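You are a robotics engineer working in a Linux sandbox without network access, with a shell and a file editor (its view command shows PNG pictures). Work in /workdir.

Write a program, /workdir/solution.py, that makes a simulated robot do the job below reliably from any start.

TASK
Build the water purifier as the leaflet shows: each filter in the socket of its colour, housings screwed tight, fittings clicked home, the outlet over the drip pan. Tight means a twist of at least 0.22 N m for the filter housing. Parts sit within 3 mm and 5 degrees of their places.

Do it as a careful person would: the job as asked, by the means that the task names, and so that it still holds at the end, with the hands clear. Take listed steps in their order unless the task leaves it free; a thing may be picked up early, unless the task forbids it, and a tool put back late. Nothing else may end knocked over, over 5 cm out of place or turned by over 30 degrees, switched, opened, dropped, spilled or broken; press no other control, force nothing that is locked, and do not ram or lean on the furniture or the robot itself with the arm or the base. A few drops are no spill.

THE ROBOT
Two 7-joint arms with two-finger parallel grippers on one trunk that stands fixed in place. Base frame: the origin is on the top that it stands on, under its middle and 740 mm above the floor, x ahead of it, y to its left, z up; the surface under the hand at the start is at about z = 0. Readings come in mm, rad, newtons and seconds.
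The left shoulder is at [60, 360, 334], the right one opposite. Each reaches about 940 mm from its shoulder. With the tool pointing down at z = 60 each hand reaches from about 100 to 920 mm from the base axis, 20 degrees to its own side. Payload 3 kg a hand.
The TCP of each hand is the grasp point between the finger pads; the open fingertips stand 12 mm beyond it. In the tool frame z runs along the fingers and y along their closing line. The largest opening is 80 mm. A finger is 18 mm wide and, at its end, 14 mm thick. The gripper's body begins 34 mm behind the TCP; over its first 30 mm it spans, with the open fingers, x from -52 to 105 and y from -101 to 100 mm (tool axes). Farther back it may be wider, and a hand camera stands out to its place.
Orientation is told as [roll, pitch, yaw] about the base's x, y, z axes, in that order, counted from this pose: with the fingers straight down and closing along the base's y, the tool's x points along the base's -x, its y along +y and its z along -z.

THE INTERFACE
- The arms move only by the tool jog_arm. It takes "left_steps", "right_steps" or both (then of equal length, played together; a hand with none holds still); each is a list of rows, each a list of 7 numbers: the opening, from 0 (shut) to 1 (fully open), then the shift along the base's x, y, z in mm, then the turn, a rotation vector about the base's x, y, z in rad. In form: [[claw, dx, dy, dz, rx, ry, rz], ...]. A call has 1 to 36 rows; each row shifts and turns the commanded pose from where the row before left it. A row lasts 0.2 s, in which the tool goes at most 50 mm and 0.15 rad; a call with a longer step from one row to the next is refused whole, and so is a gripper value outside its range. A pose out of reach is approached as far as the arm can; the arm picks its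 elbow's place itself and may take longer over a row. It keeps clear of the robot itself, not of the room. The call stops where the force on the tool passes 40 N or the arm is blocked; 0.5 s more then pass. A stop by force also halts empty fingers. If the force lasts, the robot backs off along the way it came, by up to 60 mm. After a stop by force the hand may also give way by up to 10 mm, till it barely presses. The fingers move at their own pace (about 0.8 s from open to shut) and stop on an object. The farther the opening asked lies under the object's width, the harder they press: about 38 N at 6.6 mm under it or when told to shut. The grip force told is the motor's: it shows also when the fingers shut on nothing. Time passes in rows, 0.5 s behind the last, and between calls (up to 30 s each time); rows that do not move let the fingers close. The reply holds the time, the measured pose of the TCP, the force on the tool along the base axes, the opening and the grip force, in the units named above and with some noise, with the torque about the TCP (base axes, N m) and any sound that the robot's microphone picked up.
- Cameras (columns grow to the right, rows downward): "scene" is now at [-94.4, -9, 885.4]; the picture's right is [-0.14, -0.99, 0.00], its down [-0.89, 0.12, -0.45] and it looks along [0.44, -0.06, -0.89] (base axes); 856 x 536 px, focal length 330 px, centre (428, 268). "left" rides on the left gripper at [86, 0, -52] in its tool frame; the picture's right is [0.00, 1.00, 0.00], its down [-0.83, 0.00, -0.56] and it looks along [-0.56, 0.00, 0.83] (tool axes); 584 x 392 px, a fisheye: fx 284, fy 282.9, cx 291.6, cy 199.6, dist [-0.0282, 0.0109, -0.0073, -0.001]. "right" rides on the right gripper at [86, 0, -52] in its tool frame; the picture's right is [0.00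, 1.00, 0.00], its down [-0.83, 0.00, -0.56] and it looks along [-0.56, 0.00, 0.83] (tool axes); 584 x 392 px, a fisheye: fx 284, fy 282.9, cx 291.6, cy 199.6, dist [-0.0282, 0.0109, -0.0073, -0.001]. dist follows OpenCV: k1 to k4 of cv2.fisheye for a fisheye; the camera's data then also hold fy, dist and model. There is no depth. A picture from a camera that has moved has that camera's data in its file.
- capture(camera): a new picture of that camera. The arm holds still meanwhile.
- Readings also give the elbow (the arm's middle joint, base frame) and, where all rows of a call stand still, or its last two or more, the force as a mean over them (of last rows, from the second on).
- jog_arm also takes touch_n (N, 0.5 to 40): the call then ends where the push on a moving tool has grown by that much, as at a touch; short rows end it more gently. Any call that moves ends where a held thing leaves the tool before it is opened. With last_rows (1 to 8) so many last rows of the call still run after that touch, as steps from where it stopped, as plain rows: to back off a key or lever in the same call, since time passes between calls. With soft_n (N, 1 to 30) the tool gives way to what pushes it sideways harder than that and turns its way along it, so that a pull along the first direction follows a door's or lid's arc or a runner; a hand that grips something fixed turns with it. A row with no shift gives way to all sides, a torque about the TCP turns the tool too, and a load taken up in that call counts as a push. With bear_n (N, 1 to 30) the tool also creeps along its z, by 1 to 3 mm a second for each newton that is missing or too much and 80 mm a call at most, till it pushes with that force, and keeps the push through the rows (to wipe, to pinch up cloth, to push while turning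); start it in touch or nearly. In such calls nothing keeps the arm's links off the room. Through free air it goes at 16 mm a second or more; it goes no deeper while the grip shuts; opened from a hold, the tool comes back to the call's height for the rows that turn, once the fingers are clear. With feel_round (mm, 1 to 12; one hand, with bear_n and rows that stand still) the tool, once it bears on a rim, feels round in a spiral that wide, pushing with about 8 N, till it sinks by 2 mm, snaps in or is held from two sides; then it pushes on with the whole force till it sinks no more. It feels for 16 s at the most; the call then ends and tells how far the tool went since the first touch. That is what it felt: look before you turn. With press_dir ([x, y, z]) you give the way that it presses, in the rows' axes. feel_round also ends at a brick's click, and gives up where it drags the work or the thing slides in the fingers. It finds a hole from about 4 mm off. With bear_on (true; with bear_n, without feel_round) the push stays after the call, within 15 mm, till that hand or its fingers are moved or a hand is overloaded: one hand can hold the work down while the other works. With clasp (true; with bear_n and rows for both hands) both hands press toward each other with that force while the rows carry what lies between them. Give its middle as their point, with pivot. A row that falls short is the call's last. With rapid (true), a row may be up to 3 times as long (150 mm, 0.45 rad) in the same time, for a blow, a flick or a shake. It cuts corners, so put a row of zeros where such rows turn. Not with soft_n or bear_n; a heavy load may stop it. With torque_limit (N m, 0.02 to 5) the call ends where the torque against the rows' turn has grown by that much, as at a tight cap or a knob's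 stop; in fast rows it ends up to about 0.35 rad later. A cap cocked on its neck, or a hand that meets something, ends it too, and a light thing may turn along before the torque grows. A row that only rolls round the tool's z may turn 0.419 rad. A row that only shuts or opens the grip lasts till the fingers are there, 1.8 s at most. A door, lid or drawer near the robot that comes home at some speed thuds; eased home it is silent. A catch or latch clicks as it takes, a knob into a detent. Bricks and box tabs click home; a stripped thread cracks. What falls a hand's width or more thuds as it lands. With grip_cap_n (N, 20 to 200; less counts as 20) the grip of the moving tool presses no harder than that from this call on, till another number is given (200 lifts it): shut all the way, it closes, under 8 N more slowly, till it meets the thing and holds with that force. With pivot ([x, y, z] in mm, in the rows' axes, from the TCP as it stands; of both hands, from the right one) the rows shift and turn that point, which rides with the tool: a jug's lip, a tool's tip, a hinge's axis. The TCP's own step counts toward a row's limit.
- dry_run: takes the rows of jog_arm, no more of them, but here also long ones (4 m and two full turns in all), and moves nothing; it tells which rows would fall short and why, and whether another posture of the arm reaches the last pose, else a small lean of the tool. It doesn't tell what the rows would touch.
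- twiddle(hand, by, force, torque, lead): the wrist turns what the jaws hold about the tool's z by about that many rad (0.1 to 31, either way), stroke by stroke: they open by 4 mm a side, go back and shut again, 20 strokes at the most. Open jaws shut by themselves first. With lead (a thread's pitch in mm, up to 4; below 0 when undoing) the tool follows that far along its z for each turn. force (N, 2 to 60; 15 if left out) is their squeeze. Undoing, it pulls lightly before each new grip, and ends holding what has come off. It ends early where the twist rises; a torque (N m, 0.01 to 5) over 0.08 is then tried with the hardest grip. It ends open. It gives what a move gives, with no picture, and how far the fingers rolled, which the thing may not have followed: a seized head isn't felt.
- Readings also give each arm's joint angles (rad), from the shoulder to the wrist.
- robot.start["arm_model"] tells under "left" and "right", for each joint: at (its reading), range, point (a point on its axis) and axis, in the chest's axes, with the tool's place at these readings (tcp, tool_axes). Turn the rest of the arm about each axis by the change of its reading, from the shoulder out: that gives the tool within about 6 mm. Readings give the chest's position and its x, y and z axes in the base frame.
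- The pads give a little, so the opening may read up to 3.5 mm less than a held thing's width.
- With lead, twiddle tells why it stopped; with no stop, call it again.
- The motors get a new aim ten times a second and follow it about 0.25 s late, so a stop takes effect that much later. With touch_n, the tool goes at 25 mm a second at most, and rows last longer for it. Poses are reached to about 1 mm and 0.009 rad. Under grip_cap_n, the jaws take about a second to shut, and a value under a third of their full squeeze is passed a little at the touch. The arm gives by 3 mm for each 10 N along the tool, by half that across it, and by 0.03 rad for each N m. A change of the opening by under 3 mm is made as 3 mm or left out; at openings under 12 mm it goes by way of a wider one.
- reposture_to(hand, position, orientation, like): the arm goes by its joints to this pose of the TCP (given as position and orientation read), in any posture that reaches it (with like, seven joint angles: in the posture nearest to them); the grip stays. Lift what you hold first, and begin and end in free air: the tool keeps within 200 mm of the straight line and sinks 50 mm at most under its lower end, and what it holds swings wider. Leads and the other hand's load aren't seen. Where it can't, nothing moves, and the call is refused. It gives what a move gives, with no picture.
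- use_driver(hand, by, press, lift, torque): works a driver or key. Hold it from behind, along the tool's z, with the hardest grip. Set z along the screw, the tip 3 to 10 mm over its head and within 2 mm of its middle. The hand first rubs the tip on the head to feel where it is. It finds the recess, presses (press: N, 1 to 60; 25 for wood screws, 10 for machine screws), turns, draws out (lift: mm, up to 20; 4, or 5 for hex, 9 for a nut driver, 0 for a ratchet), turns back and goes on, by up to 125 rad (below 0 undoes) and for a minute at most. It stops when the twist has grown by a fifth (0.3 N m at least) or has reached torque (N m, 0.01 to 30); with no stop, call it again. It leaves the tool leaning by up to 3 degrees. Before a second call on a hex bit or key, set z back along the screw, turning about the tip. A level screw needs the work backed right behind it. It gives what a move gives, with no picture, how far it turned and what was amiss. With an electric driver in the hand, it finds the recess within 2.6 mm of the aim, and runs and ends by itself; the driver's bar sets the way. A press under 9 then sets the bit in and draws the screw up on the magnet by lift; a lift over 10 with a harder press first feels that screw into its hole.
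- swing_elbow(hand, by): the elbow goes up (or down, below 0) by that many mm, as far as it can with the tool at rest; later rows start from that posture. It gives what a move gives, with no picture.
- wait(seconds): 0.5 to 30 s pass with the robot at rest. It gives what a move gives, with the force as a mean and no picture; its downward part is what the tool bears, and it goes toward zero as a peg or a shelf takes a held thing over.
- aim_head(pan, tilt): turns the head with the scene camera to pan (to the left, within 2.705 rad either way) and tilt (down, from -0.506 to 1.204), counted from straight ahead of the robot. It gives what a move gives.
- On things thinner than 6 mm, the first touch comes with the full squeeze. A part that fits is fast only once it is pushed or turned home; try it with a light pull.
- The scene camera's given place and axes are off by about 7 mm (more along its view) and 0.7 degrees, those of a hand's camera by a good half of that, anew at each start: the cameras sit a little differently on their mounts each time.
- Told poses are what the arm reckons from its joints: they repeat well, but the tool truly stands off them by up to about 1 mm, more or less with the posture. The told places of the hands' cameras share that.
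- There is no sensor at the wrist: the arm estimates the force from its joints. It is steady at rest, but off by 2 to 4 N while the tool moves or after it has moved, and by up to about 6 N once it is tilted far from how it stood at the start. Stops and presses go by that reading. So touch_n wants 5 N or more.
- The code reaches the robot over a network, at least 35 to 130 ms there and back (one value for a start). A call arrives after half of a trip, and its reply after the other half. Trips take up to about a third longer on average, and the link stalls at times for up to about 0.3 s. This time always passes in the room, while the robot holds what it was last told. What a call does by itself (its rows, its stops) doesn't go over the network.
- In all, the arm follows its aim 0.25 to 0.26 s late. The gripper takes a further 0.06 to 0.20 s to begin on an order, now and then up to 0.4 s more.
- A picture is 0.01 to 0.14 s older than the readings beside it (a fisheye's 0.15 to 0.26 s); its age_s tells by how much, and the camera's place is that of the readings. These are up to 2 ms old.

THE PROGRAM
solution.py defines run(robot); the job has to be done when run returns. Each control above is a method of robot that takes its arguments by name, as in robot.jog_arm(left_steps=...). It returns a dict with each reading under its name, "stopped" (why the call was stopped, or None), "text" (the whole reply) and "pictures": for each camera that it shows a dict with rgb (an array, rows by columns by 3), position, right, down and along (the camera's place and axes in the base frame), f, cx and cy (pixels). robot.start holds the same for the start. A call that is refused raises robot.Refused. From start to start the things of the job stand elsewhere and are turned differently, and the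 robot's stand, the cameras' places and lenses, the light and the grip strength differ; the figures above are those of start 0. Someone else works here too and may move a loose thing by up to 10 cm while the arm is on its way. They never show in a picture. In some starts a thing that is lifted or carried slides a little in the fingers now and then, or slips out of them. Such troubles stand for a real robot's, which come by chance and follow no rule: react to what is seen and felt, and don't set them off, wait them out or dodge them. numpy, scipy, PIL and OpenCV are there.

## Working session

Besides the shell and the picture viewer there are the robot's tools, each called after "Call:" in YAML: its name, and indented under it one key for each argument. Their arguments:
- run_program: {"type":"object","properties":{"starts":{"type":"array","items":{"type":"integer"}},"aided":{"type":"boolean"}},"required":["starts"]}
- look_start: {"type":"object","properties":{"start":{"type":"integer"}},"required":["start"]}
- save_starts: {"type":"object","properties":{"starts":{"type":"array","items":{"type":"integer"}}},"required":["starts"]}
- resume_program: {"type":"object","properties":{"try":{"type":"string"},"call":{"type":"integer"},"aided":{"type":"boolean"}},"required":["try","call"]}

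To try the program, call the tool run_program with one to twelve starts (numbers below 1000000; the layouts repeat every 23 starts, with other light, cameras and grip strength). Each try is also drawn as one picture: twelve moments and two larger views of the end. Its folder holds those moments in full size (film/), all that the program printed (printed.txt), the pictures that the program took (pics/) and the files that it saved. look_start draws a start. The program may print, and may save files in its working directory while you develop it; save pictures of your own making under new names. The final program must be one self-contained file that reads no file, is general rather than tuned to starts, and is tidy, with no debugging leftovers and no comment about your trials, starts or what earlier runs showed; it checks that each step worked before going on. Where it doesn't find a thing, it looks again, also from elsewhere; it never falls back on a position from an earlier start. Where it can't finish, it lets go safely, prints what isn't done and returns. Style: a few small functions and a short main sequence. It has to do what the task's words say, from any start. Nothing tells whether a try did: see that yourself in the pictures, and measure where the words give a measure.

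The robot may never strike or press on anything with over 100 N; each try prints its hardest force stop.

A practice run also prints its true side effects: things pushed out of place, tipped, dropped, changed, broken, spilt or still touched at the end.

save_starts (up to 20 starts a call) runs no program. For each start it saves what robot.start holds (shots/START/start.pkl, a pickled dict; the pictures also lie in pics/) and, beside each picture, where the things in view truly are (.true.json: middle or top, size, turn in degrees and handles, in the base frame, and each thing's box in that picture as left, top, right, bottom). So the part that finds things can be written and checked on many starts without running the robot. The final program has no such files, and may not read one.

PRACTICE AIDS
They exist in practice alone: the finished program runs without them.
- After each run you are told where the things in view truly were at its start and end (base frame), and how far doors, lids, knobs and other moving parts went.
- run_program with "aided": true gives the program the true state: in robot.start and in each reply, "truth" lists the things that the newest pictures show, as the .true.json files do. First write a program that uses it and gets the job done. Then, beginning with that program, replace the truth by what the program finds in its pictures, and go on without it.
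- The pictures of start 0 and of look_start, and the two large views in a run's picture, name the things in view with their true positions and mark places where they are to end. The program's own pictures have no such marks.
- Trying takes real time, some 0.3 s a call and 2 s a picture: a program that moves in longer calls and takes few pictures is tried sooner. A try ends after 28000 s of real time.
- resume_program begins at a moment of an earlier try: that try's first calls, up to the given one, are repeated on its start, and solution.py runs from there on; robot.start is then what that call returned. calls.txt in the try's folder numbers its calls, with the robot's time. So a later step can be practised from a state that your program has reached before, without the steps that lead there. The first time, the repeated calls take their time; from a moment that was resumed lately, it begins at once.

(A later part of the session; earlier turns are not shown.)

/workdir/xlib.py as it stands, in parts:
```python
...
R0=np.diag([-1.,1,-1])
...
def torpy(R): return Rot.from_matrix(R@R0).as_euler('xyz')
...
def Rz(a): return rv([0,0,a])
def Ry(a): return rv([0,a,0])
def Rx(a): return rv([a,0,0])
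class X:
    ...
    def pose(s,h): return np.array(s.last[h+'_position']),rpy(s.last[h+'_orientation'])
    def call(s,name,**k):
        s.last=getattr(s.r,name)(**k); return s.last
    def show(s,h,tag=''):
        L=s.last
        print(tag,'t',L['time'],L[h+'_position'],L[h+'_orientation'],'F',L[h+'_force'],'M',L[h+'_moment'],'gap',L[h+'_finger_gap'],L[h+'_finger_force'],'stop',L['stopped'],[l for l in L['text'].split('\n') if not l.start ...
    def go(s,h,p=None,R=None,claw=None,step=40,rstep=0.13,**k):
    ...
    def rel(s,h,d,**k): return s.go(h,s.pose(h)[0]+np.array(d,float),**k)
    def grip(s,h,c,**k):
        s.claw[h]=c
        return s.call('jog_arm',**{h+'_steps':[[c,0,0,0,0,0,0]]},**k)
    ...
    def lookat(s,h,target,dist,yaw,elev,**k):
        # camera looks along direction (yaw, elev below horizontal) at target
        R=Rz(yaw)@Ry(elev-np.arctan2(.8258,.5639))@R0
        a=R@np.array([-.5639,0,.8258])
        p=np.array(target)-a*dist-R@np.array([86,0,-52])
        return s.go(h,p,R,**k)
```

View /workdir/v/a.png

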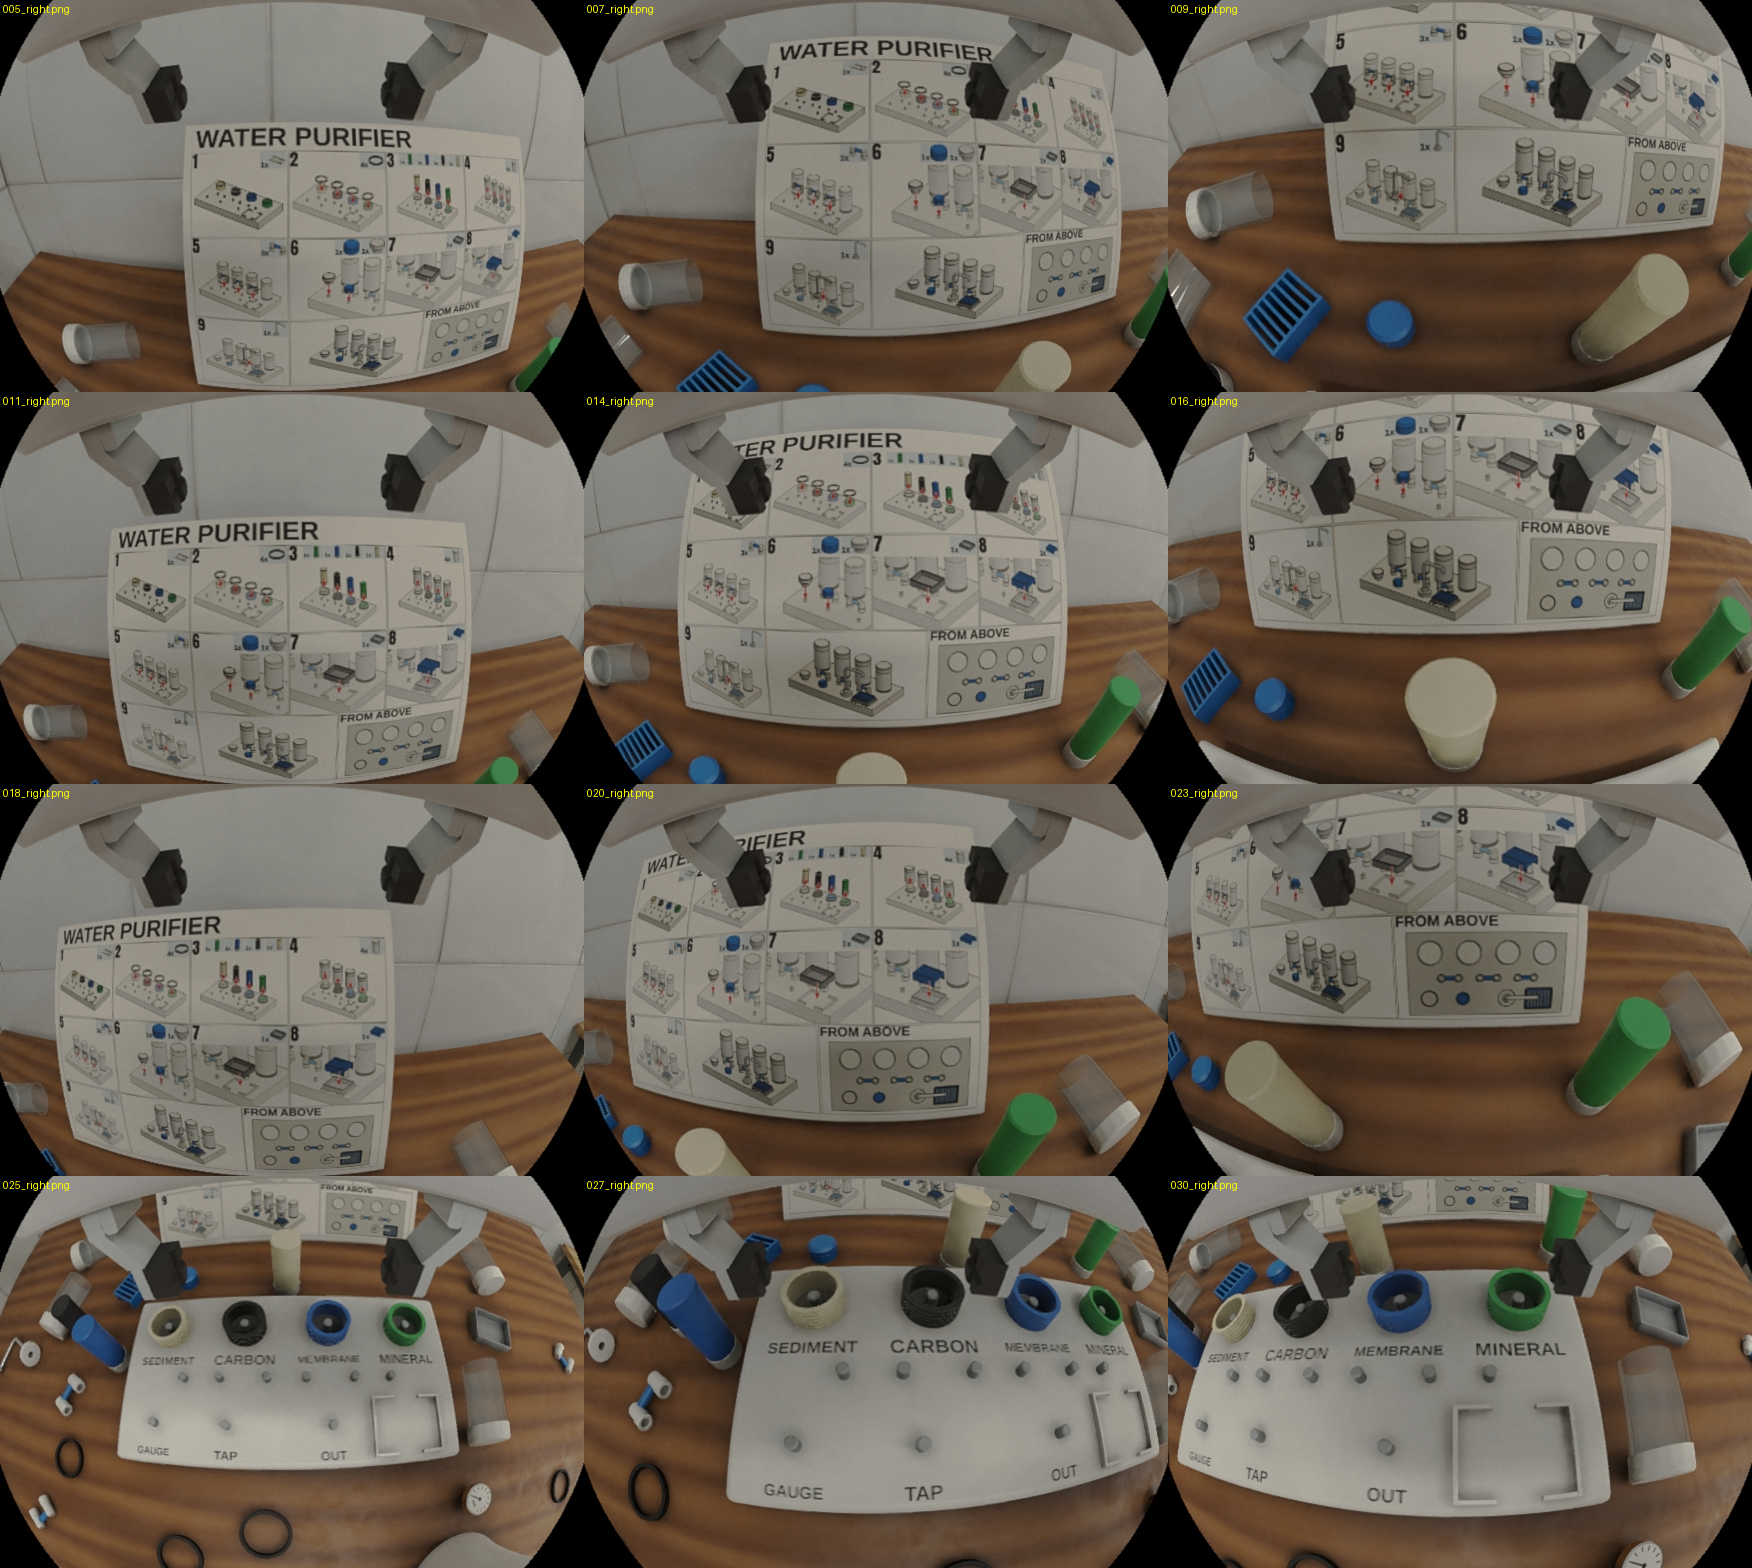

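```bash
cd /workdir; cat > solution.py <<'E'
import sys; sys.path.insert(0,'/workdir')
from xlib import *
def run(robot):
    x=X(robot)
    seen={}
    def cap(h,n):
        r=robot.capture(camera=h); pickle.dump(r,open(n+'.pkl','wb'))
        for t in r['truth']: seen[(t['name'],tuple(t['centre']))]=t
    x.go('left',[350,450,350])
    h='right'
    x.go(h,[400,-250,380])
    for y in(-40,-150,-260):
      for z in (215,130):
        x.lookat(h,[570+z*0.25,y,z],135,0,0.35)
        cap(h,f'leaf_{y}_{z}')
    x.go(h,[400,-250,300],R0)
    def views(h,name,p,yaws,d=170,el=(0.85,)):
        for e in el:
          for a in yaws:
            x.lookat(h,p,d,a,e); cap(h,f'{name}_{a}_{e}')
            if x.last['stopped']: x.show(h,name)
        x.go(h,x.pose(h)[0]+[0,0,80],R0)
    views(h,'base',[335,-150,30],(-1.5,-.7,0,.7,1.5),300,(1.1,))
    views(h,'sock',[385,-190,45],(-1,0,1),170,(.9,))
    views(h,'tray',[285,-280,30],(-1,0,1),160,(.9,))
    views(h,'pan',[412,-464,9],(-1,0,1),160)
    views(h,'jump',[372,-655,9],(-1.5,-.5,.5,1.5),160)
    views(h,'hous',[535,-479,29],(-1,0,1),200)
    views(h,'gauge',[176,-374,13],(0,1.5),200,(1.4,))
    x.go(h,[350,-450,350],R0)
    h='left'
    views(h,'spout',[360,340,10],(-1.5,-.5,.5,1.5),200)
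    views(h,'jumpl',[305,165,10],(1.5,.5,-.5,-1.5),170,(1.0,))
    views(h,'gask',[222,152,4],(-1.5,-.5),150)
    x.go(h,[400,100,300],R0)
    views(h,'grid',[491,84,10],(-1,0,1),210,(1.,))
    views(h,'knob',[495,-4,10],(-1,0),200,(1.,))
    for k in seen: print(seen[k])
E
```

```text
(no output)
```

Call:
run_program:
  starts: [0]
  aided: true

```text
start 0: the program ran to its end; ended at 118 s after 105 calls; force stops 0; side effects: none; picture: runs/005_start0/film.png
truly, at the start (base frame, mm): purifier base middle [335.0, -150.0, 31.0], turned -90.0 degrees; gasket middle [222.0, 152.0, 4.0], turned 126.0 degrees; sediment filter middle [475.0, -150.0, 48.0], turned -61.0 degrees; gasket middle [162.0, -126.0, 4.0], turned -73.0 degrees; carbon filter middle [407.0, 145.0, 48.0], turned -2.0 degrees; gasket middle [123.0, -27.0, 4.0], turned 76.0 degrees; membrane filter middle [368.0, 82.0, 48.0], turned -120.0 degrees; gasket middle [143.0, -585.0, 4.0], turned 117.0 degrees; mineral filter middle [503.0, -351.0, 48.0], turned 84.0 degrees; drip pan middle [412.0, -464.0, 9.0], turned 74.0 degrees; drip grid middle [491.0, 84.0, 10.0], turned -29.0 degrees; filter housing middle [458.0, 217.0, 29.0], turned -17.0 degrees; filter housing middle [535.0, -479.0, 29.0], turned 6.0 degrees; filter housing middle [589.0, 202.0, 29.0], turned -70.0 degrees; filter housing middle [293.0, -397.0, 29.0], turned -3.0 degrees; pressure gauge middle [176.0, -374.0, 13.0], turned -160.0 degrees
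truly, at the end (base frame, mm): purifier base middle [335.0, -150.0, 31.0], turned -90.0 degrees; gasket middle [222.0, 152.0, 4.0], turned 126.0 degrees; sediment filter middle [475.0, -150.0, 48.0], turned -61.0 degrees; gasket middle [162.0, -126.0, 4.0], turned -73.0 degrees; carbon filter middle [407.0, 145.0, 48.0], turned -2.0 degrees; gasket middle [123.0, -27.0, 4.0], turned 76.0 degrees; membrane filter middle [368.0, 82.0, 48.0], turned -120.0 degrees; gasket middle [143.0, -585.0, 4.0], turned 117.0 degrees; mineral filter middle [503.0, -351.0, 48.0], turned 84.0 degrees; drip pan middle [412.0, -464.0, 9.0], turned 74.0 degrees; drip grid middle [491.0, 84.0, 10.0], turned -29.0 degrees; filter housing middle [458.0, 217.0, 29.0], turned -17.0 degrees; filter housing middle [535.0, -479.0, 29.0], turned 6.0 degrees; filter housing middle [589.0, 202.0, 29.0], turned -70.0 degrees; filter housing middle [293.0, -397.0, 29.0], turned -3.0 degrees; pressure gauge middle [176.0, -374.0, 13.0], turned -160.0 degrees
the commanded pose is now the measured one
{'name': 'purifier base', 'centre': [335.0, -150.0, 31.0], 'size': [380.0, 200.0, 62.0], 'yaw': -90.0, 'tilt': 0, 'foot_top_z': [0.0, 62.0]}
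{'name': 'gasket', 'centre': [222.0, 152.0, 4.0], 'size': [57.0, 57.0, 8.0], 'yaw': 126.0, 'tilt': 0, 'foot_top_z': [0.0, 8.0]}
{'name': 'sediment filter', 'centre': [475.0, -150.0, 48.0], 'size': [36.0, 36.0, 96.0], 'yaw': -61.0, 'tilt': 0, 'foot_top_z': [0.0, 96.0]}
{'name': 'gasket', 'centre': [162.0, -126.0, 4.0], 'size': [57.0, 57.0, 8.0], 'yaw': -73.0, 'tilt': 0, 'foot_top_z': [0.0, 8.0]}
{'name': 'carbon filter', 'centre': [407.0, 145.0, 48.0], 'size': [36.0, 36.0, 96.0], 'yaw': -2.0, 'tilt': 0, 'foot_top_z': [0.0, 96.0]}
{'name': 'gasket', 'centre': [123.0, -27.0, 4.0], 'size': [57.0, 57.0, 8.0], 'yaw': 76.0, 'tilt': 0, 'foot_top_z': [0.0, 8.0]}
{'name': 'membrane filter', 'centre': [368.0, 82.0, 48.0], 'size': [36.0, 36.0, 96.0], 'yaw': -120.0, 'tilt': 0, 'foot_top_z': [0.0, 96.0]}
{'name': 'mineral filter', 'centre': [503.0, -351.0, 48.0], 'size': [36.0, 36.0, 96.0], 'yaw': 84.0, 'tilt': 0, 'foot_top_z': [0.0, 96.0]}
{'name': 'drip pan', 'centre': [412.0, -464.0, 9.0], 'size': [71.0, 55.0, 18.0], 'yaw': 74.0, 'tilt': 0, 'foot_top_z': [0.0, 18.0]}
{'name': 'drip grid', 'centre': [491.0, 84.0, 10.0], 'size': [62.0, 46.0, 20.0], 'yaw': -29.0, 'tilt': 0, 'foot_top_z': [0.0, 20.0]}
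{'name': 'filter housing', 'centre': [458.0, 217.0, 29.0], 'size': [58.0, 58.0, 101.0], 'yaw': -17.0, 'tilt': 89, 'foot_top_z': [-1.0, 58.0]}
{'name': 'filter housing', 'centre': [535.0, -479.0, 29.0], 'size': [58.0, 58.0, 101.0], 'yaw': 6.0, 'tilt': 89, 'foot_top_z': [-1.0, 58.0]}
{'name': 'filter housing', 'centre': [589.0, 202.0, 29.0], 'size': [58.0, 58.0, 101.0], 'yaw': -70.0, 'tilt': 89, 'foot_top_z': [-1.0, 58.0]}
{'name': 'filter housing', 'centre': [293.0, -397.0, 29.0], 'size': [58.0, 58.0, 101.0], 'yaw': -3.0, 'tilt': 89, 'foot_top_z': [-1.0, 58.0]}
{'name': 'flow knob', 'centre': [495.0, -4.0, 10.0], 'size': [32.0, 32.0, 20.0], 'yaw': 88.0, 'tilt': 0, 'foot_top_z': [0.0, 20.0]}
{'name': 'outlet pipe', 'centre': [372.0, 356.0, 13.0], 'size': [103.0, 40.0, 131.0], 'yaw': 157.0, 'tilt': 98, 'foot_top_z': [-16.0, 41.0]}
{'name': 'gasket', 'centre': [143.0, -585.0, 4.0], 'size': [57.0, 57.0, 8.0], 'yaw': 117.0, 'tilt': 0, 'foot_top_z': [0.0, 8.0]}
{'name': 'pressure gauge', 'centre': [176.0, -374.0, 13.0], 'size': [40.0, 40.0, 26.0], 'yaw': -160.0, 'tilt': 0, 'foot_top_z': [0.0, 26.0]}
```

```bash
cd /workdir; head -c 1500 runs/005_start0/printed.txt | grep -v name; cat > pk.py <<'E'
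import pickle,glob,os,numpy as np
from PIL import Image, ImageDraw
def load(f):
    r=pickle.load(open(f,'rb')); return list(r['pictures'].values())[0],r
def sheet(files,out,cols=3,scale=1,crop=None,rot=True,gain=1.3):
    ims=[]
    for f in files:
        a=np.clip(load(f)[0]['rgb']*gain,0,255).astype(np.uint8)
        im=Image.fromarray(a)
        if crop: im=im.crop(crop)
        if rot: im=im.rotate(180)
        im=im.resize((int(im.width*scale),int(im.height*scale)),Image.BICUBIC)
        ImageDraw.Draw(im).text((3,3),os.path.basename(f),fill='yellow'); ims.append(im)
    w,h=ims[0].size
    W=Image.new('RGB',(w*cols,h*((len(ims)+cols-1)//cols)))
    for k,im in enumerate(ims): W.paste(im,((k%cols)*w,(k//cols)*h))
    W.save(out)
E
python3 -c "
from pk import *
d='runs/005_start0/'
sheet([d+f'leaf_{y}_{z}.pkl' for z in (215,130) for y in (-40,-150,-260)],'v/a.png',3,1.5,(110,0,474,300))
sheet(sorted(sum([glob.glob(d+n+'*.pkl') for n in ('jump','pan','grid','knob','gauge','gask')],[])),'v/b.png',5,2.4,(222,130,362,270))
sheet(sorted(sum([glob.glob(d+n+'*.pkl') for n in ('spout','hous','sock','tray')],[])),'v/c.png',4,1.8,(172,100,412,300))
"
```

```text
STOP stopped in row 3 (left hand): the arm was blocked (forearm on something outside); the commanded pose is now the measured one
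spout t 90.4 [353.6, 378.5, 119.1] [-0.003, -0.113, -1.429] F [-0.8, -1.4, 0.1] M [0.18, -0.06, -0.16] gap 80.0 0.0 stop stopped in row 3 (left hand): the arm was blocked (forearm on something outside); the commanded pose is now the measured one ["left hand out of reach, approached as far as the arm can: row 3 (row 3: the arm would meet the robot's body; short by 4.0 mm and 0.122 rad)", "left joints allow a turn about the tool's z of: [1.222, -3.316]", 'the left forearm leant on something, up to 103 N', 'hardest press of base, trunk or arm so far: 64 N', 'stops so far: 1', 'stopped in row 3 (left hand): the arm was blocked (forearm on something outside); the commanded pose is now the measured one']
STOP stopped in row 3 (left hand): the arm was blocked (forearm on something outside); the commanded pose is now the measured one
spout t 91.8 [350.8, 374.8, 118.6] [0.0, -0.112, -1.288] F [0.8, -1.1, -0.3] M [0.2, 0.0, -0.01] gap 80.0 0.1 stop stopped in row 3 (left hand): the arm was blocked (forearm on something outside); the commanded pose is now the measured one ["left hand out of reach, approached as far as the arm can: row 3 (row 3: the arm would meet the robot's body; short by 4.0 mm and 0.122 rad)", "left joints allow a turn about the tool's z of: [0.524, -2.967]", 'the left forearm leant on something, up to 70 N', 'hardest press of base, trunk 
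```

View /workdir/v/a.png

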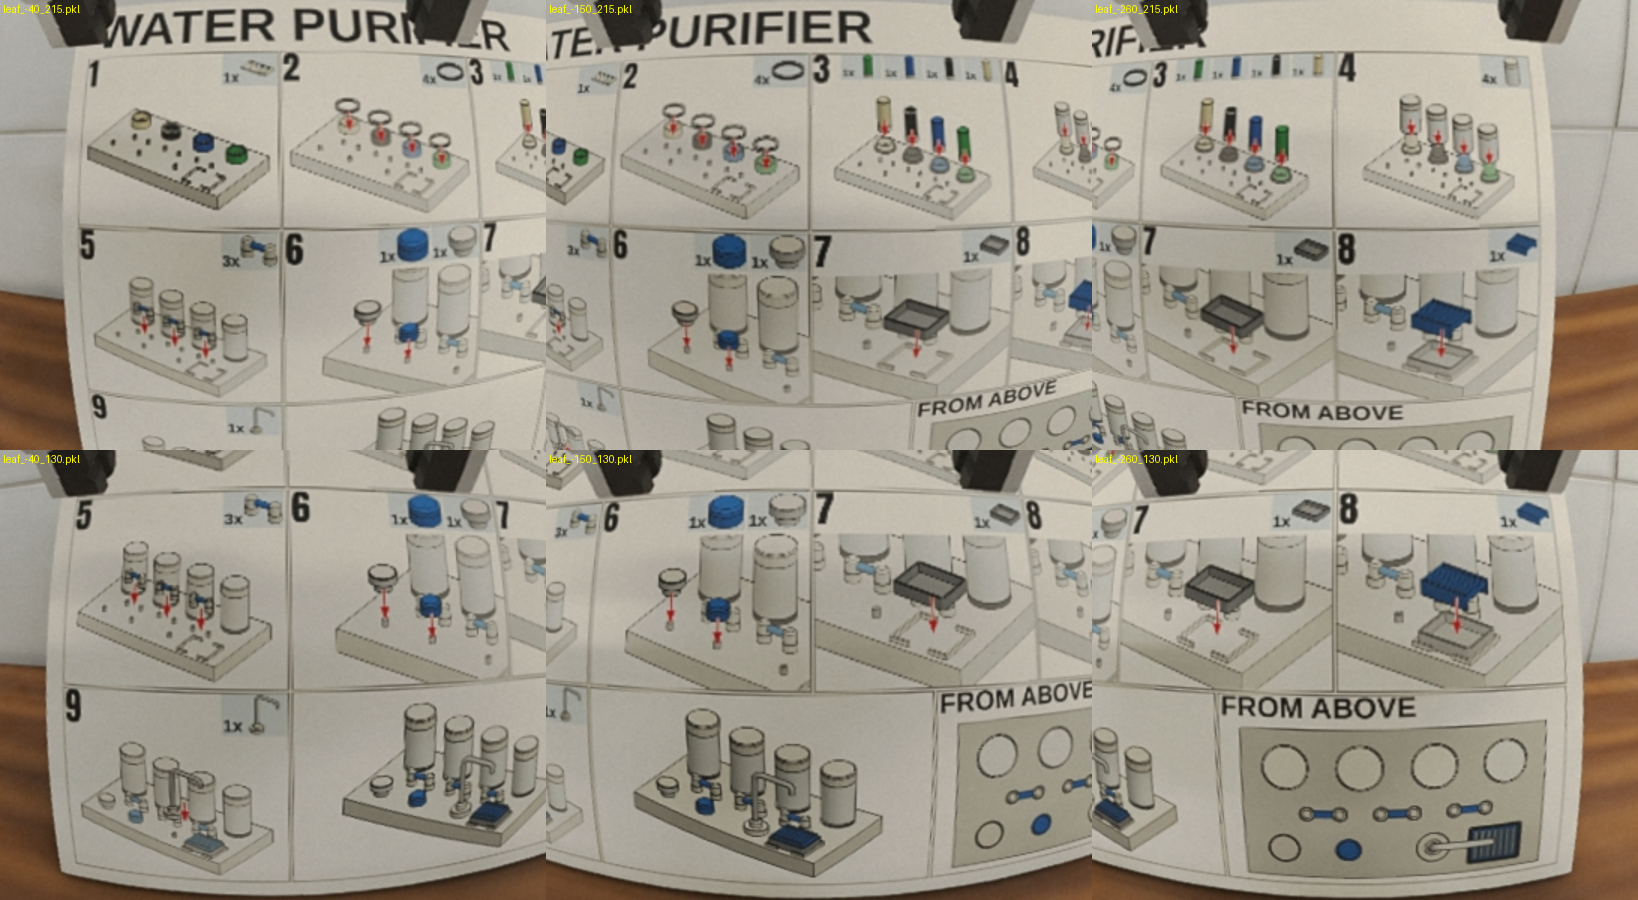

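View /workdir/v/b.png

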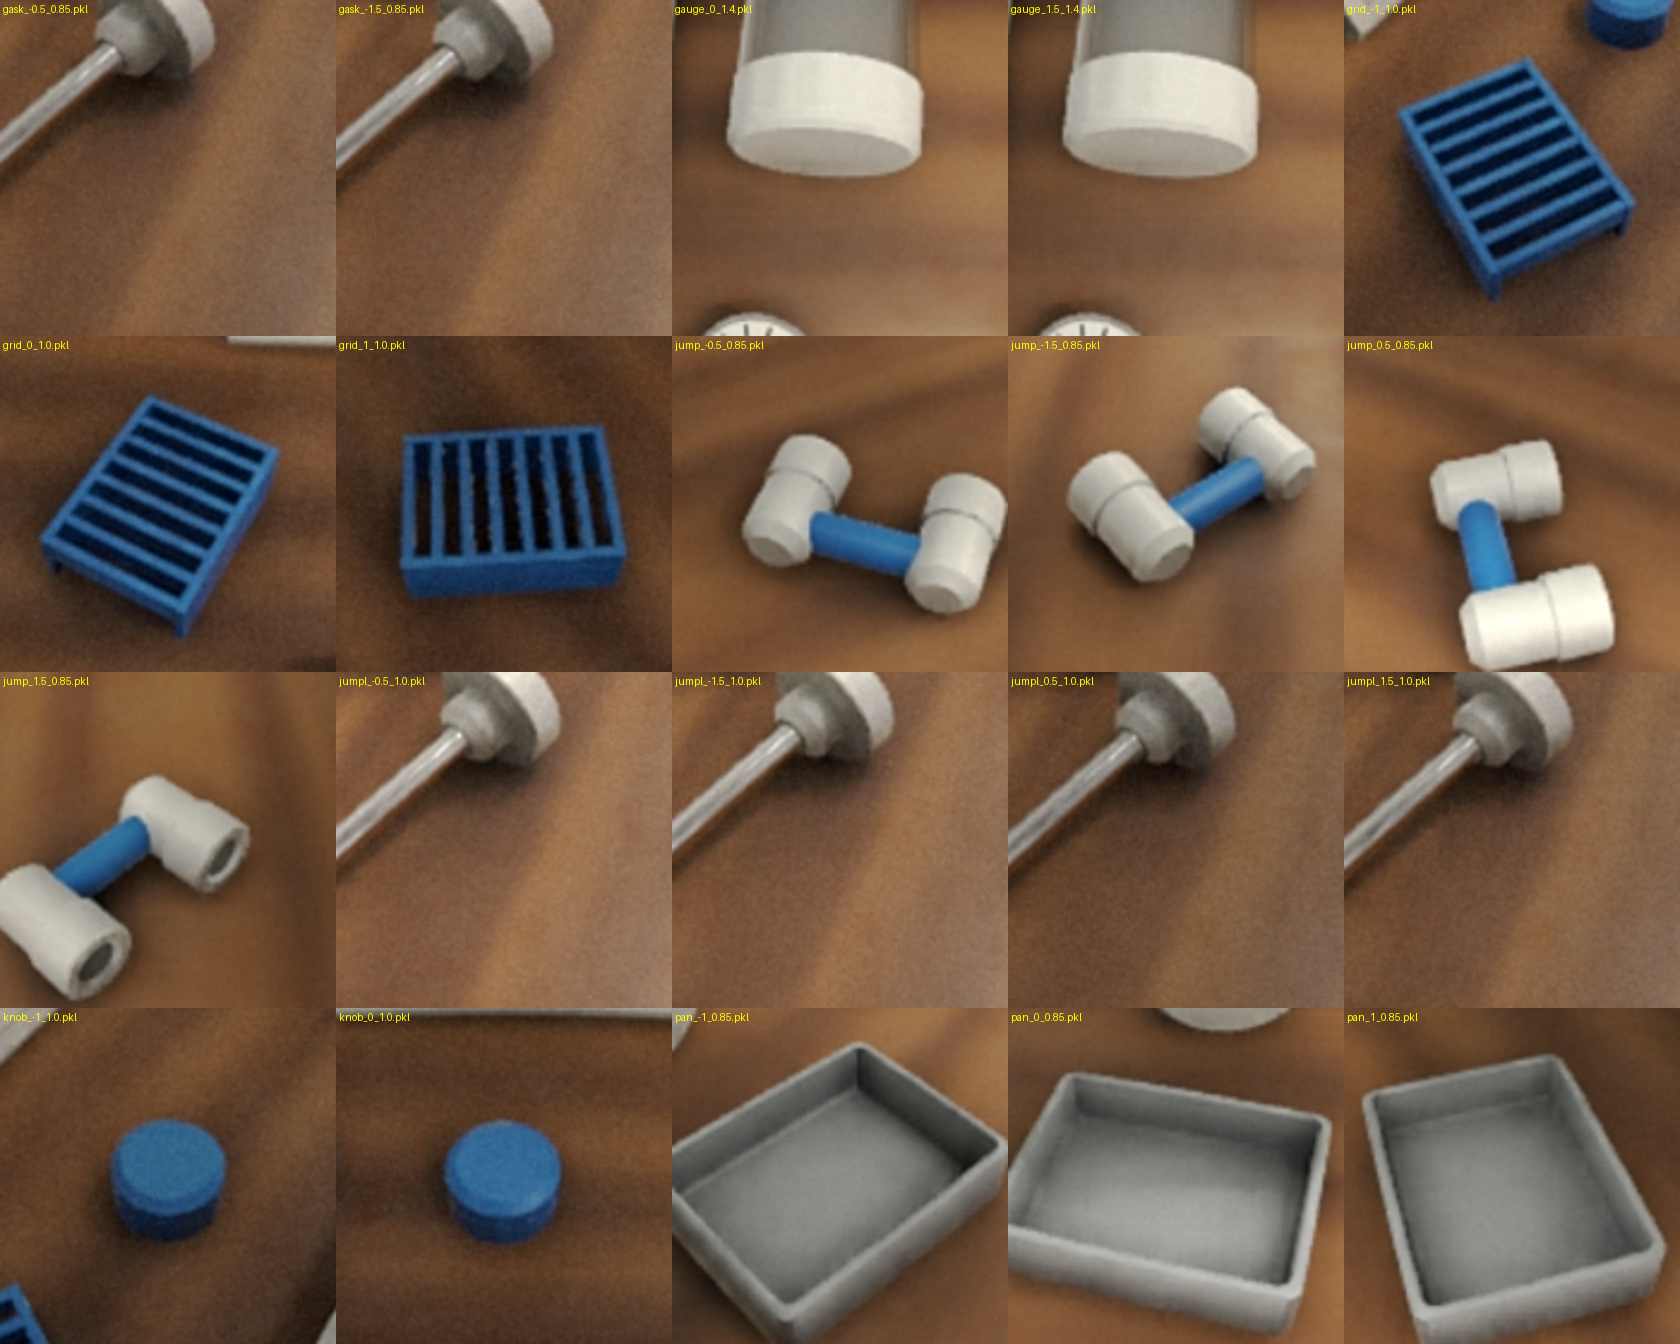

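View /workdir/v/c.png

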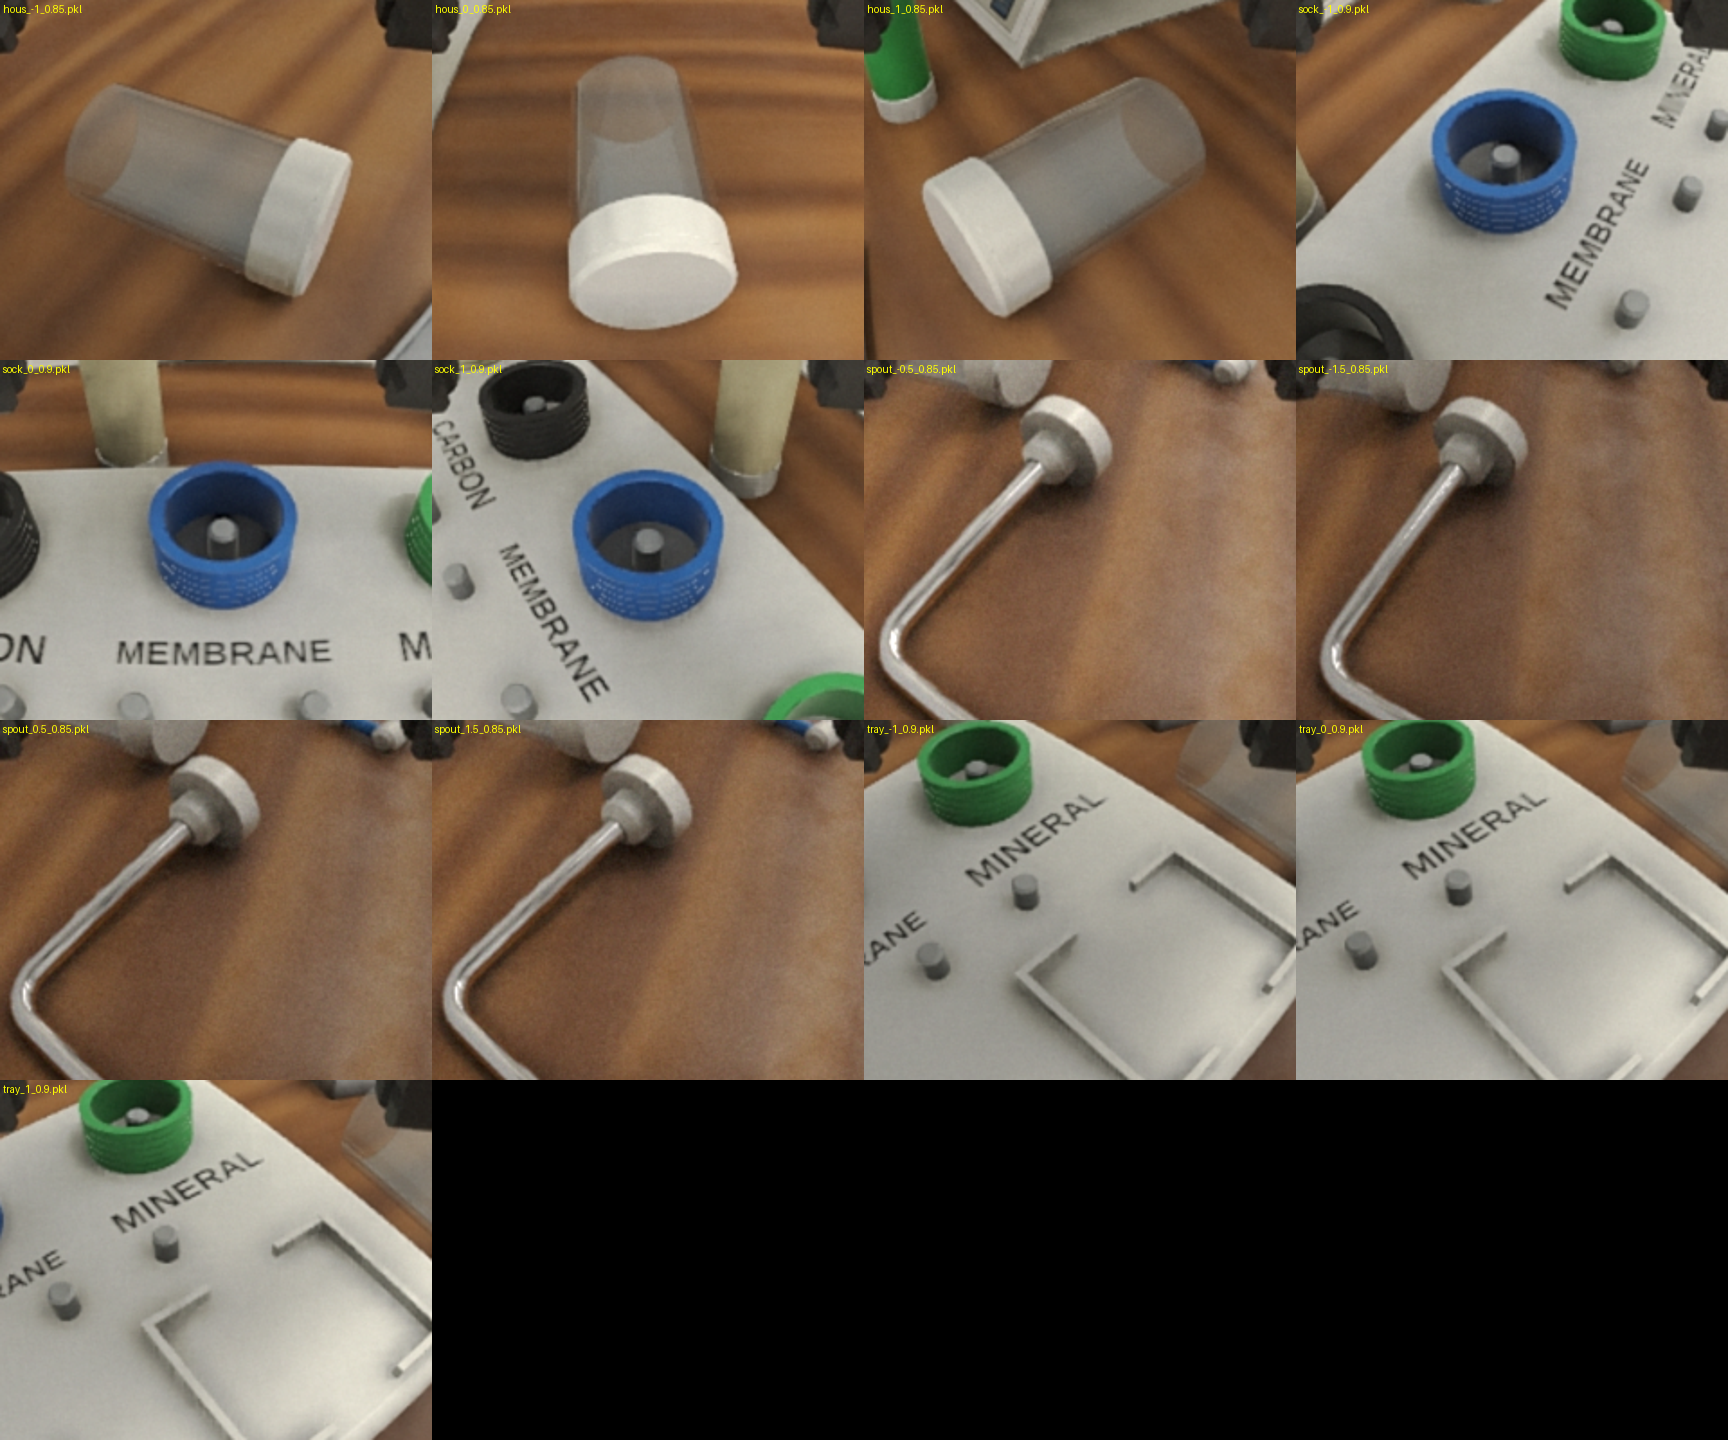

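```bash
cd /workdir; grep -v "^{'name" runs/005_start0/printed.txt | cut -c1-260 | head -12; python3 -c "
from pk import *
for f in sorted(glob.glob('runs/005_start0/*.pkl'),key=lambda f:load(f)[1]['time'])[6:]:
    p,r=load(f); h='left' if 'left' in r['pictures'] else 'right'
    print(os.path.basename(f)[:-4],h,r[h+'_position'],r[h+'_orientation'],r[h+'_joint angles'],r[h+'_elbow'])
"
```

```text
STOP stopped in row 3 (left hand): the arm was blocked (forearm on something outside); the commanded pose is now the measured one
spout t 90.4 [353.6, 378.5, 119.1] [-0.003, -0.113, -1.429] F [-0.8, -1.4, 0.1] M [0.18, -0.06, -0.16] gap 80.0 0.0 stop stopped in row 3 (left hand): the arm was blocked (forearm on something outside); the commanded pose is now the measured one ["left hand ou
STOP stopped in row 3 (left hand): the arm was blocked (forearm on something outside); the commanded pose is now the measured one
spout t 91.8 [350.8, 374.8, 118.6] [0.0, -0.112, -1.288] F [0.8, -1.1, -0.3] M [0.2, 0.0, -0.01] gap 80.0 0.1 stop stopped in row 3 (left hand): the arm was blocked (forearm on something outside); the commanded pose is now the measured one ["left hand out of r
STOP stopped in row 2 (left hand): the arm was blocked (forearm on something outside); the commanded pose is now the measured one
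spout t 92.7 [350.6, 374.8, 118.6] [0.0, -0.11, -1.285] F [0.8, -1.0, 0.5] M [0.14, 0.0, 0.0] gap 80.0 0.0 stop stopped in row 2 (left hand): the arm was blocked (forearm on something outside); the commanded pose is now the measured one ["left joints allow a t
STOP stopped in row 2 (left hand): the arm was blocked (forearm on something outside); the commanded pose is now the measured one
STOP stopped in row 2 (left hand): the arm was blocked (forearm on something outside); the commanded pose is now the measured one
jumpl t 94.5 [349.6, 374.7, 119.5] [-0.003, -0.107, -1.26] F [0.3, -0.9, 0.2] M [0.11, 0.01, 0.04] gap 80.0 0.0 stop stopped in row 2 (left hand): the arm was blocked (forearm on something outside); the commanded pose is now the measured one ["left hand out of
STOP stopped in row 2 (left hand): the arm was blocked (forearm on something outside); the commanded pose is now the measured one
jumpl t 95.4 [349.1, 374.7, 119.4] [-0.003, -0.105, -1.259] F [0.7, -1.0, 0.8] M [0.12, 0.08, 0.01] gap 80.0 0.1 stop stopped in row 2 (left hand): the arm was blocked (forearm on something outside); the commanded pose is now the measured one ["left hand out o
STOP stopped in row 1 (left hand): the arm was blocked (forearm on something outside); the commanded pose is now the measured oneTraceback (most recent call last):
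  File "<string>", line 3, in <module>
    for f in sorted(glob.glob('runs/005_start0/*.pkl'),key=lambda f:load(f)[1]['time'])[6:]:
             ~~~~~~^^^^^^^^^^^^^^^^^^^^^^^^^^^^^^^^^^^^^^^^^^^^^^^^^^^^^^^^^^^^^^^^^^^^
  File "<string>", line 3, in <lambda>
    for f in sorted(glob.glob('runs/005_start0/*.pkl'),key=lambda f:load(f)[1]['time'])[6:]:
                                                                    ~~~~~~~~~~^^^^^^^^
KeyError: 'time'
```

View /workdir/runs/005_start0/film.png

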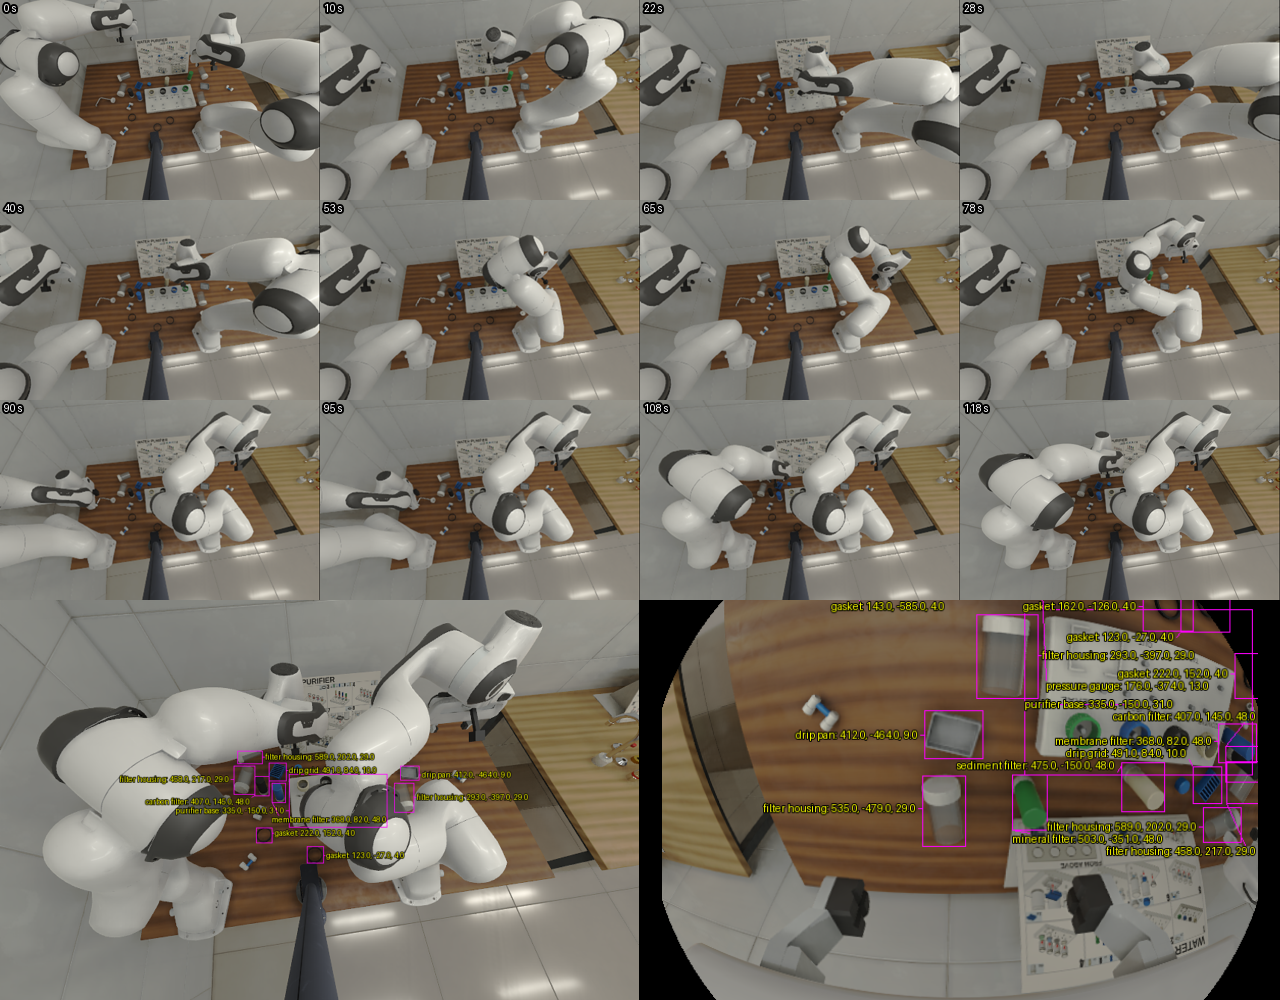

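```bash
cd /workdir; cat > kin.py <<'E'
import numpy as np
from scipy.spatial.transform import Rotation as Rot
LIM=np.array([[-2.86234, 2.86234], [-1.72788, 1.72788], [-2.86234, 2.86234], [0.10472, 3.03687], [-2.86234, 2.86234], [-0.57596, 3.12414], [-3.64774, 2.07694]])
SH=np.array([60.,-360,334]); UP=np.array([82.5,0,316]); FO=np.array([-82.5,0,384]); HA=np.array([-88.,0,207])
MIR={'right':np.ones(3),'left':np.array([1.,-1,1])}
def rot(i,a):
    a=np.asarray(a,float); R=np.zeros(a.shape+(3,3)); j,k=(i+1)%3,(i+2)%3
    R[...,i,i]=1; R[...,j,j]=R[...,k,k]=np.cos(a); R[...,k,j]=np.sin(a); R[...,j,k]=-np.sin(a); return R
def fk(h,q):
    q=np.asarray(q,float); m=MIR[h]
    R=np.eye(3); Rs=[]
    for i in range(7): R=R@rot(2-i%2,q[...,i]); Rs.append(R)
    E=SH+Rs[2]@UP; W=E+Rs[3]@FO; P=W+Rs[5]@HA
    return P*m, Rs[6]*m[:,None]*m, E*m, W*m
def ik(h,p,R,n=96):
    m=MIR[h]; p=np.asarray(p)*m; R=R*m[:,None]*m
    q7=np.linspace(*LIM[6],n); R6=R@rot(2,-q7); W=p-R6@HA
    d2=((W-SH)**2).sum(-1); a,b=np.linalg.norm(UP),np.linalg.norm(FO)
    with np.errstate(invalid='ignore'):
        q4=np.arccos((d2-a*a-b*b)/(2*a*b))+np.arctan2(UP[0],UP[2])-np.arctan2(FO[0],FO[2])
        u=-(FO+rot(1,-q4)@UP); v=np.einsum('nji,nj->ni',R6,SH-W)
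        out=[]
        for s in(1,-1):
            q6=np.arctan2(-v[:,0],v[:,2])+s*np.arccos(u[:,2]/np.hypot(v[:,0],v[:,2]))
            q6=(q6+1.8)%(2*np.pi)-1.8
            w=np.einsum('nij,nj->ni',rot(1,q6),v)
            q5=(np.arctan2(u[:,1],u[:,0])-np.arctan2(w[:,1],w[:,0])+np.pi)%(2*np.pi)-np.pi
            R3=R6@rot(1,-q6)@rot(2,-q5)@rot(1,-q4)
            for t in(1,-1):
                out.append(np.stack([np.arctan2(t*R3[:,1,2],t*R3[:,0,2]),t*np.arccos(R3[:,2,2]),np.arctan2(t*R3[:,2,1],-t*R3[:,2,0]),q4,q5,q6,q7],1))
    Q=np.concatenate(out)
    return Q[((Q>LIM[:,0])&(Q<LIM[:,1])).all(1)]
def best(h,p,R):
    Q=ik(h,p,R,400)
    mg=np.minimum(Q-LIM[:,0],LIM[:,1]-Q).min(1)
    c=Q[:,2]**2+0.1*Q[:,0]**2+0.2*Q[:,4]**2+5*np.maximum(0,.3-mg)
    return Q[c.argmin()]
if __name__=='__main__':
    import pickle
    for s in range(6):
        st=pickle.load(open(f'shots/{s}/start.pkl','rb'))
        for h in('left','right'):
            P,R,E,W=fk(h,st[h+'_joint angles']); print(P-st[h+'_position'],E-st[h+'_elbow'],st['chest position'])
            Q=ik(h,P,R); print(len(Q),np.abs(fk(h,Q)[0]-P).max(),np.abs(fk(h,Q)[1]-R).max())
E
python3 kin.py | head -8
cat >> xlib.py <<'E'
import kin
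def _jump(s,h,p,R,q=None):
    if q is None: q=kin.best(h,p,R)
    t=s.last['time']; q0=np.array(s.last[h+'_joint angles'])
    try: r=s.call('reposture_to',hand=h,position=[float(v) for v in p],orientation=[float(v) for v in torpy(R)],like=[float(v) for v in q])
    except s.r.Refused as e:
        print('REFUSED',np.round(p),e); return None
    if s.verbose: print('jump',h,'dt %.1f'%(r['time']-t),'maxdq %.2f'%np.abs(q-q0).max(),'perr',np.round(np.array(r[h+'_position'])-p,1),'qerr',np.round(np.array(r[h+'_joint angles'])-q,2),'fk',np.round(kin.fk(h,r[h+'_joint angles'])[0]-r[h+'_position'],1),r['stopped'])
    return r
X.jump=_jump; X.verbose=True
def campose(target,dist,yaw,elev,roll=0):
    R=Rz(yaw)@Ry(elev)@Rx(roll)@Ry(-np.arctan2(.8258,.5639))@R0
    return np.array(target)-R@np.array([-.5639,0,.8258])*dist-R@np.array([86,0,-52]),R
E
cat > solution.py <<'E'
import sys; sys.path.insert(0,'/workdir')
from xlib import *
def run(robot):
    x=X(robot)
    def cap(h,n):
        r=robot.capture(camera=h); r['state']=x.last; pickle.dump(r,open(n+'.pkl','wb'))
    x.jump('left',[400,120,350],R0); print(x.last['text'])
    x.jump('right',*campose([400,120,390],330,np.pi/2,0.05)); cap('right','g_side')
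    x.jump('left',[400,120,350],Rz(np.pi/2)@R0); cap('right','g_a')
    x.jump('left',[400,120,350],Rz(np.pi/4)@R0); cap('right','g_b')
    x.jump('left',[400,120,350],Rz(-np.pi/2)@R0); cap('right','g_c')
    x.grip('left',0); cap('right','g_d'); cap('left','shut')
    x.grip('left',1)
    x.jump('left',[400,120,400],Rx(-np.pi/2)@R0); cap('right','g_e')
    x.jump('left',[300,450,400],R0)
    x.jump('right',*campose([0,0,250],450,2.6,0.3)); cap('right','post_a')
    x.jump('right',[350,-450,400],R0)
    def views(h,name,p,yaws,d=170,el=(0.85,)):
        for e in el:
          for a in yaws:
            x.jump(h,*campose(p,d+120,a,e+.1))
            x.lookat(h,p,d,a,e); cap(h,f'{name}_{a}_{e}'); x.show(h)
            x.rel(h,[0,0,100])
    views('right','gauge',[176,-374,13],(-2.2,2.2),180,(.8,))
    views('right','tray',[285,-280,38],(0,1,2),190,(1.,))
    x.jump('right',[350,-450,400],R0)
    h='left'
    views(h,'spout',[372,356,10],(-.5,.5,1.5),220)
    views(h,'gask',[222,152,4],(-1.5,-.8),160)
    x.jump(h,*campose([0,0,250],450,-2.6,0.3)); cap(h,'post_b')
    x.jump(h,[300,450,400],R0)
    x.jump(h,*campose([335,-150,30],450,-1.4,.9)); cap(h,'base_l')
    x.jump(h,[300,450,400],R0)
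    for pan,tilt in((0,1.2),(0.9,0.9),(-.9,.9),(1.57,.3)):
        x.call('aim_head',pan=pan,tilt=tilt); print(list(x.last['pictures'])); cap('scene',f'room_{pan}')
E
```

```text
[-0.1550413  -0.3501714   0.07034434] [-0.56898015 -0.42610206 -0.13975745] [0.1, 0.1, 334.1]
40 3.410605131648481e-13 4.585090987441198e-16
[0.08402835 0.25116934 0.17193524] [-0.32682359  0.21233472 -0.25026965] [0.1, 0.1, 334.1]
62 2.8421709430404007e-13 4.796510411075872e-16
[-0.16232786  0.42579492 -0.34396603] [ 0.34071483  0.17782374 -0.33009528] [0.0, 0.0, 334.0]
63 2.8421709430404007e-13 4.634964287375531e-16
[0.08525679 0.46368212 0.38831101] [0.0046459  0.27779302 0.27458572] [0.0, 0.0, 334.0]
43 7.958078640513122e-13 1.0445745830811592e-15
```

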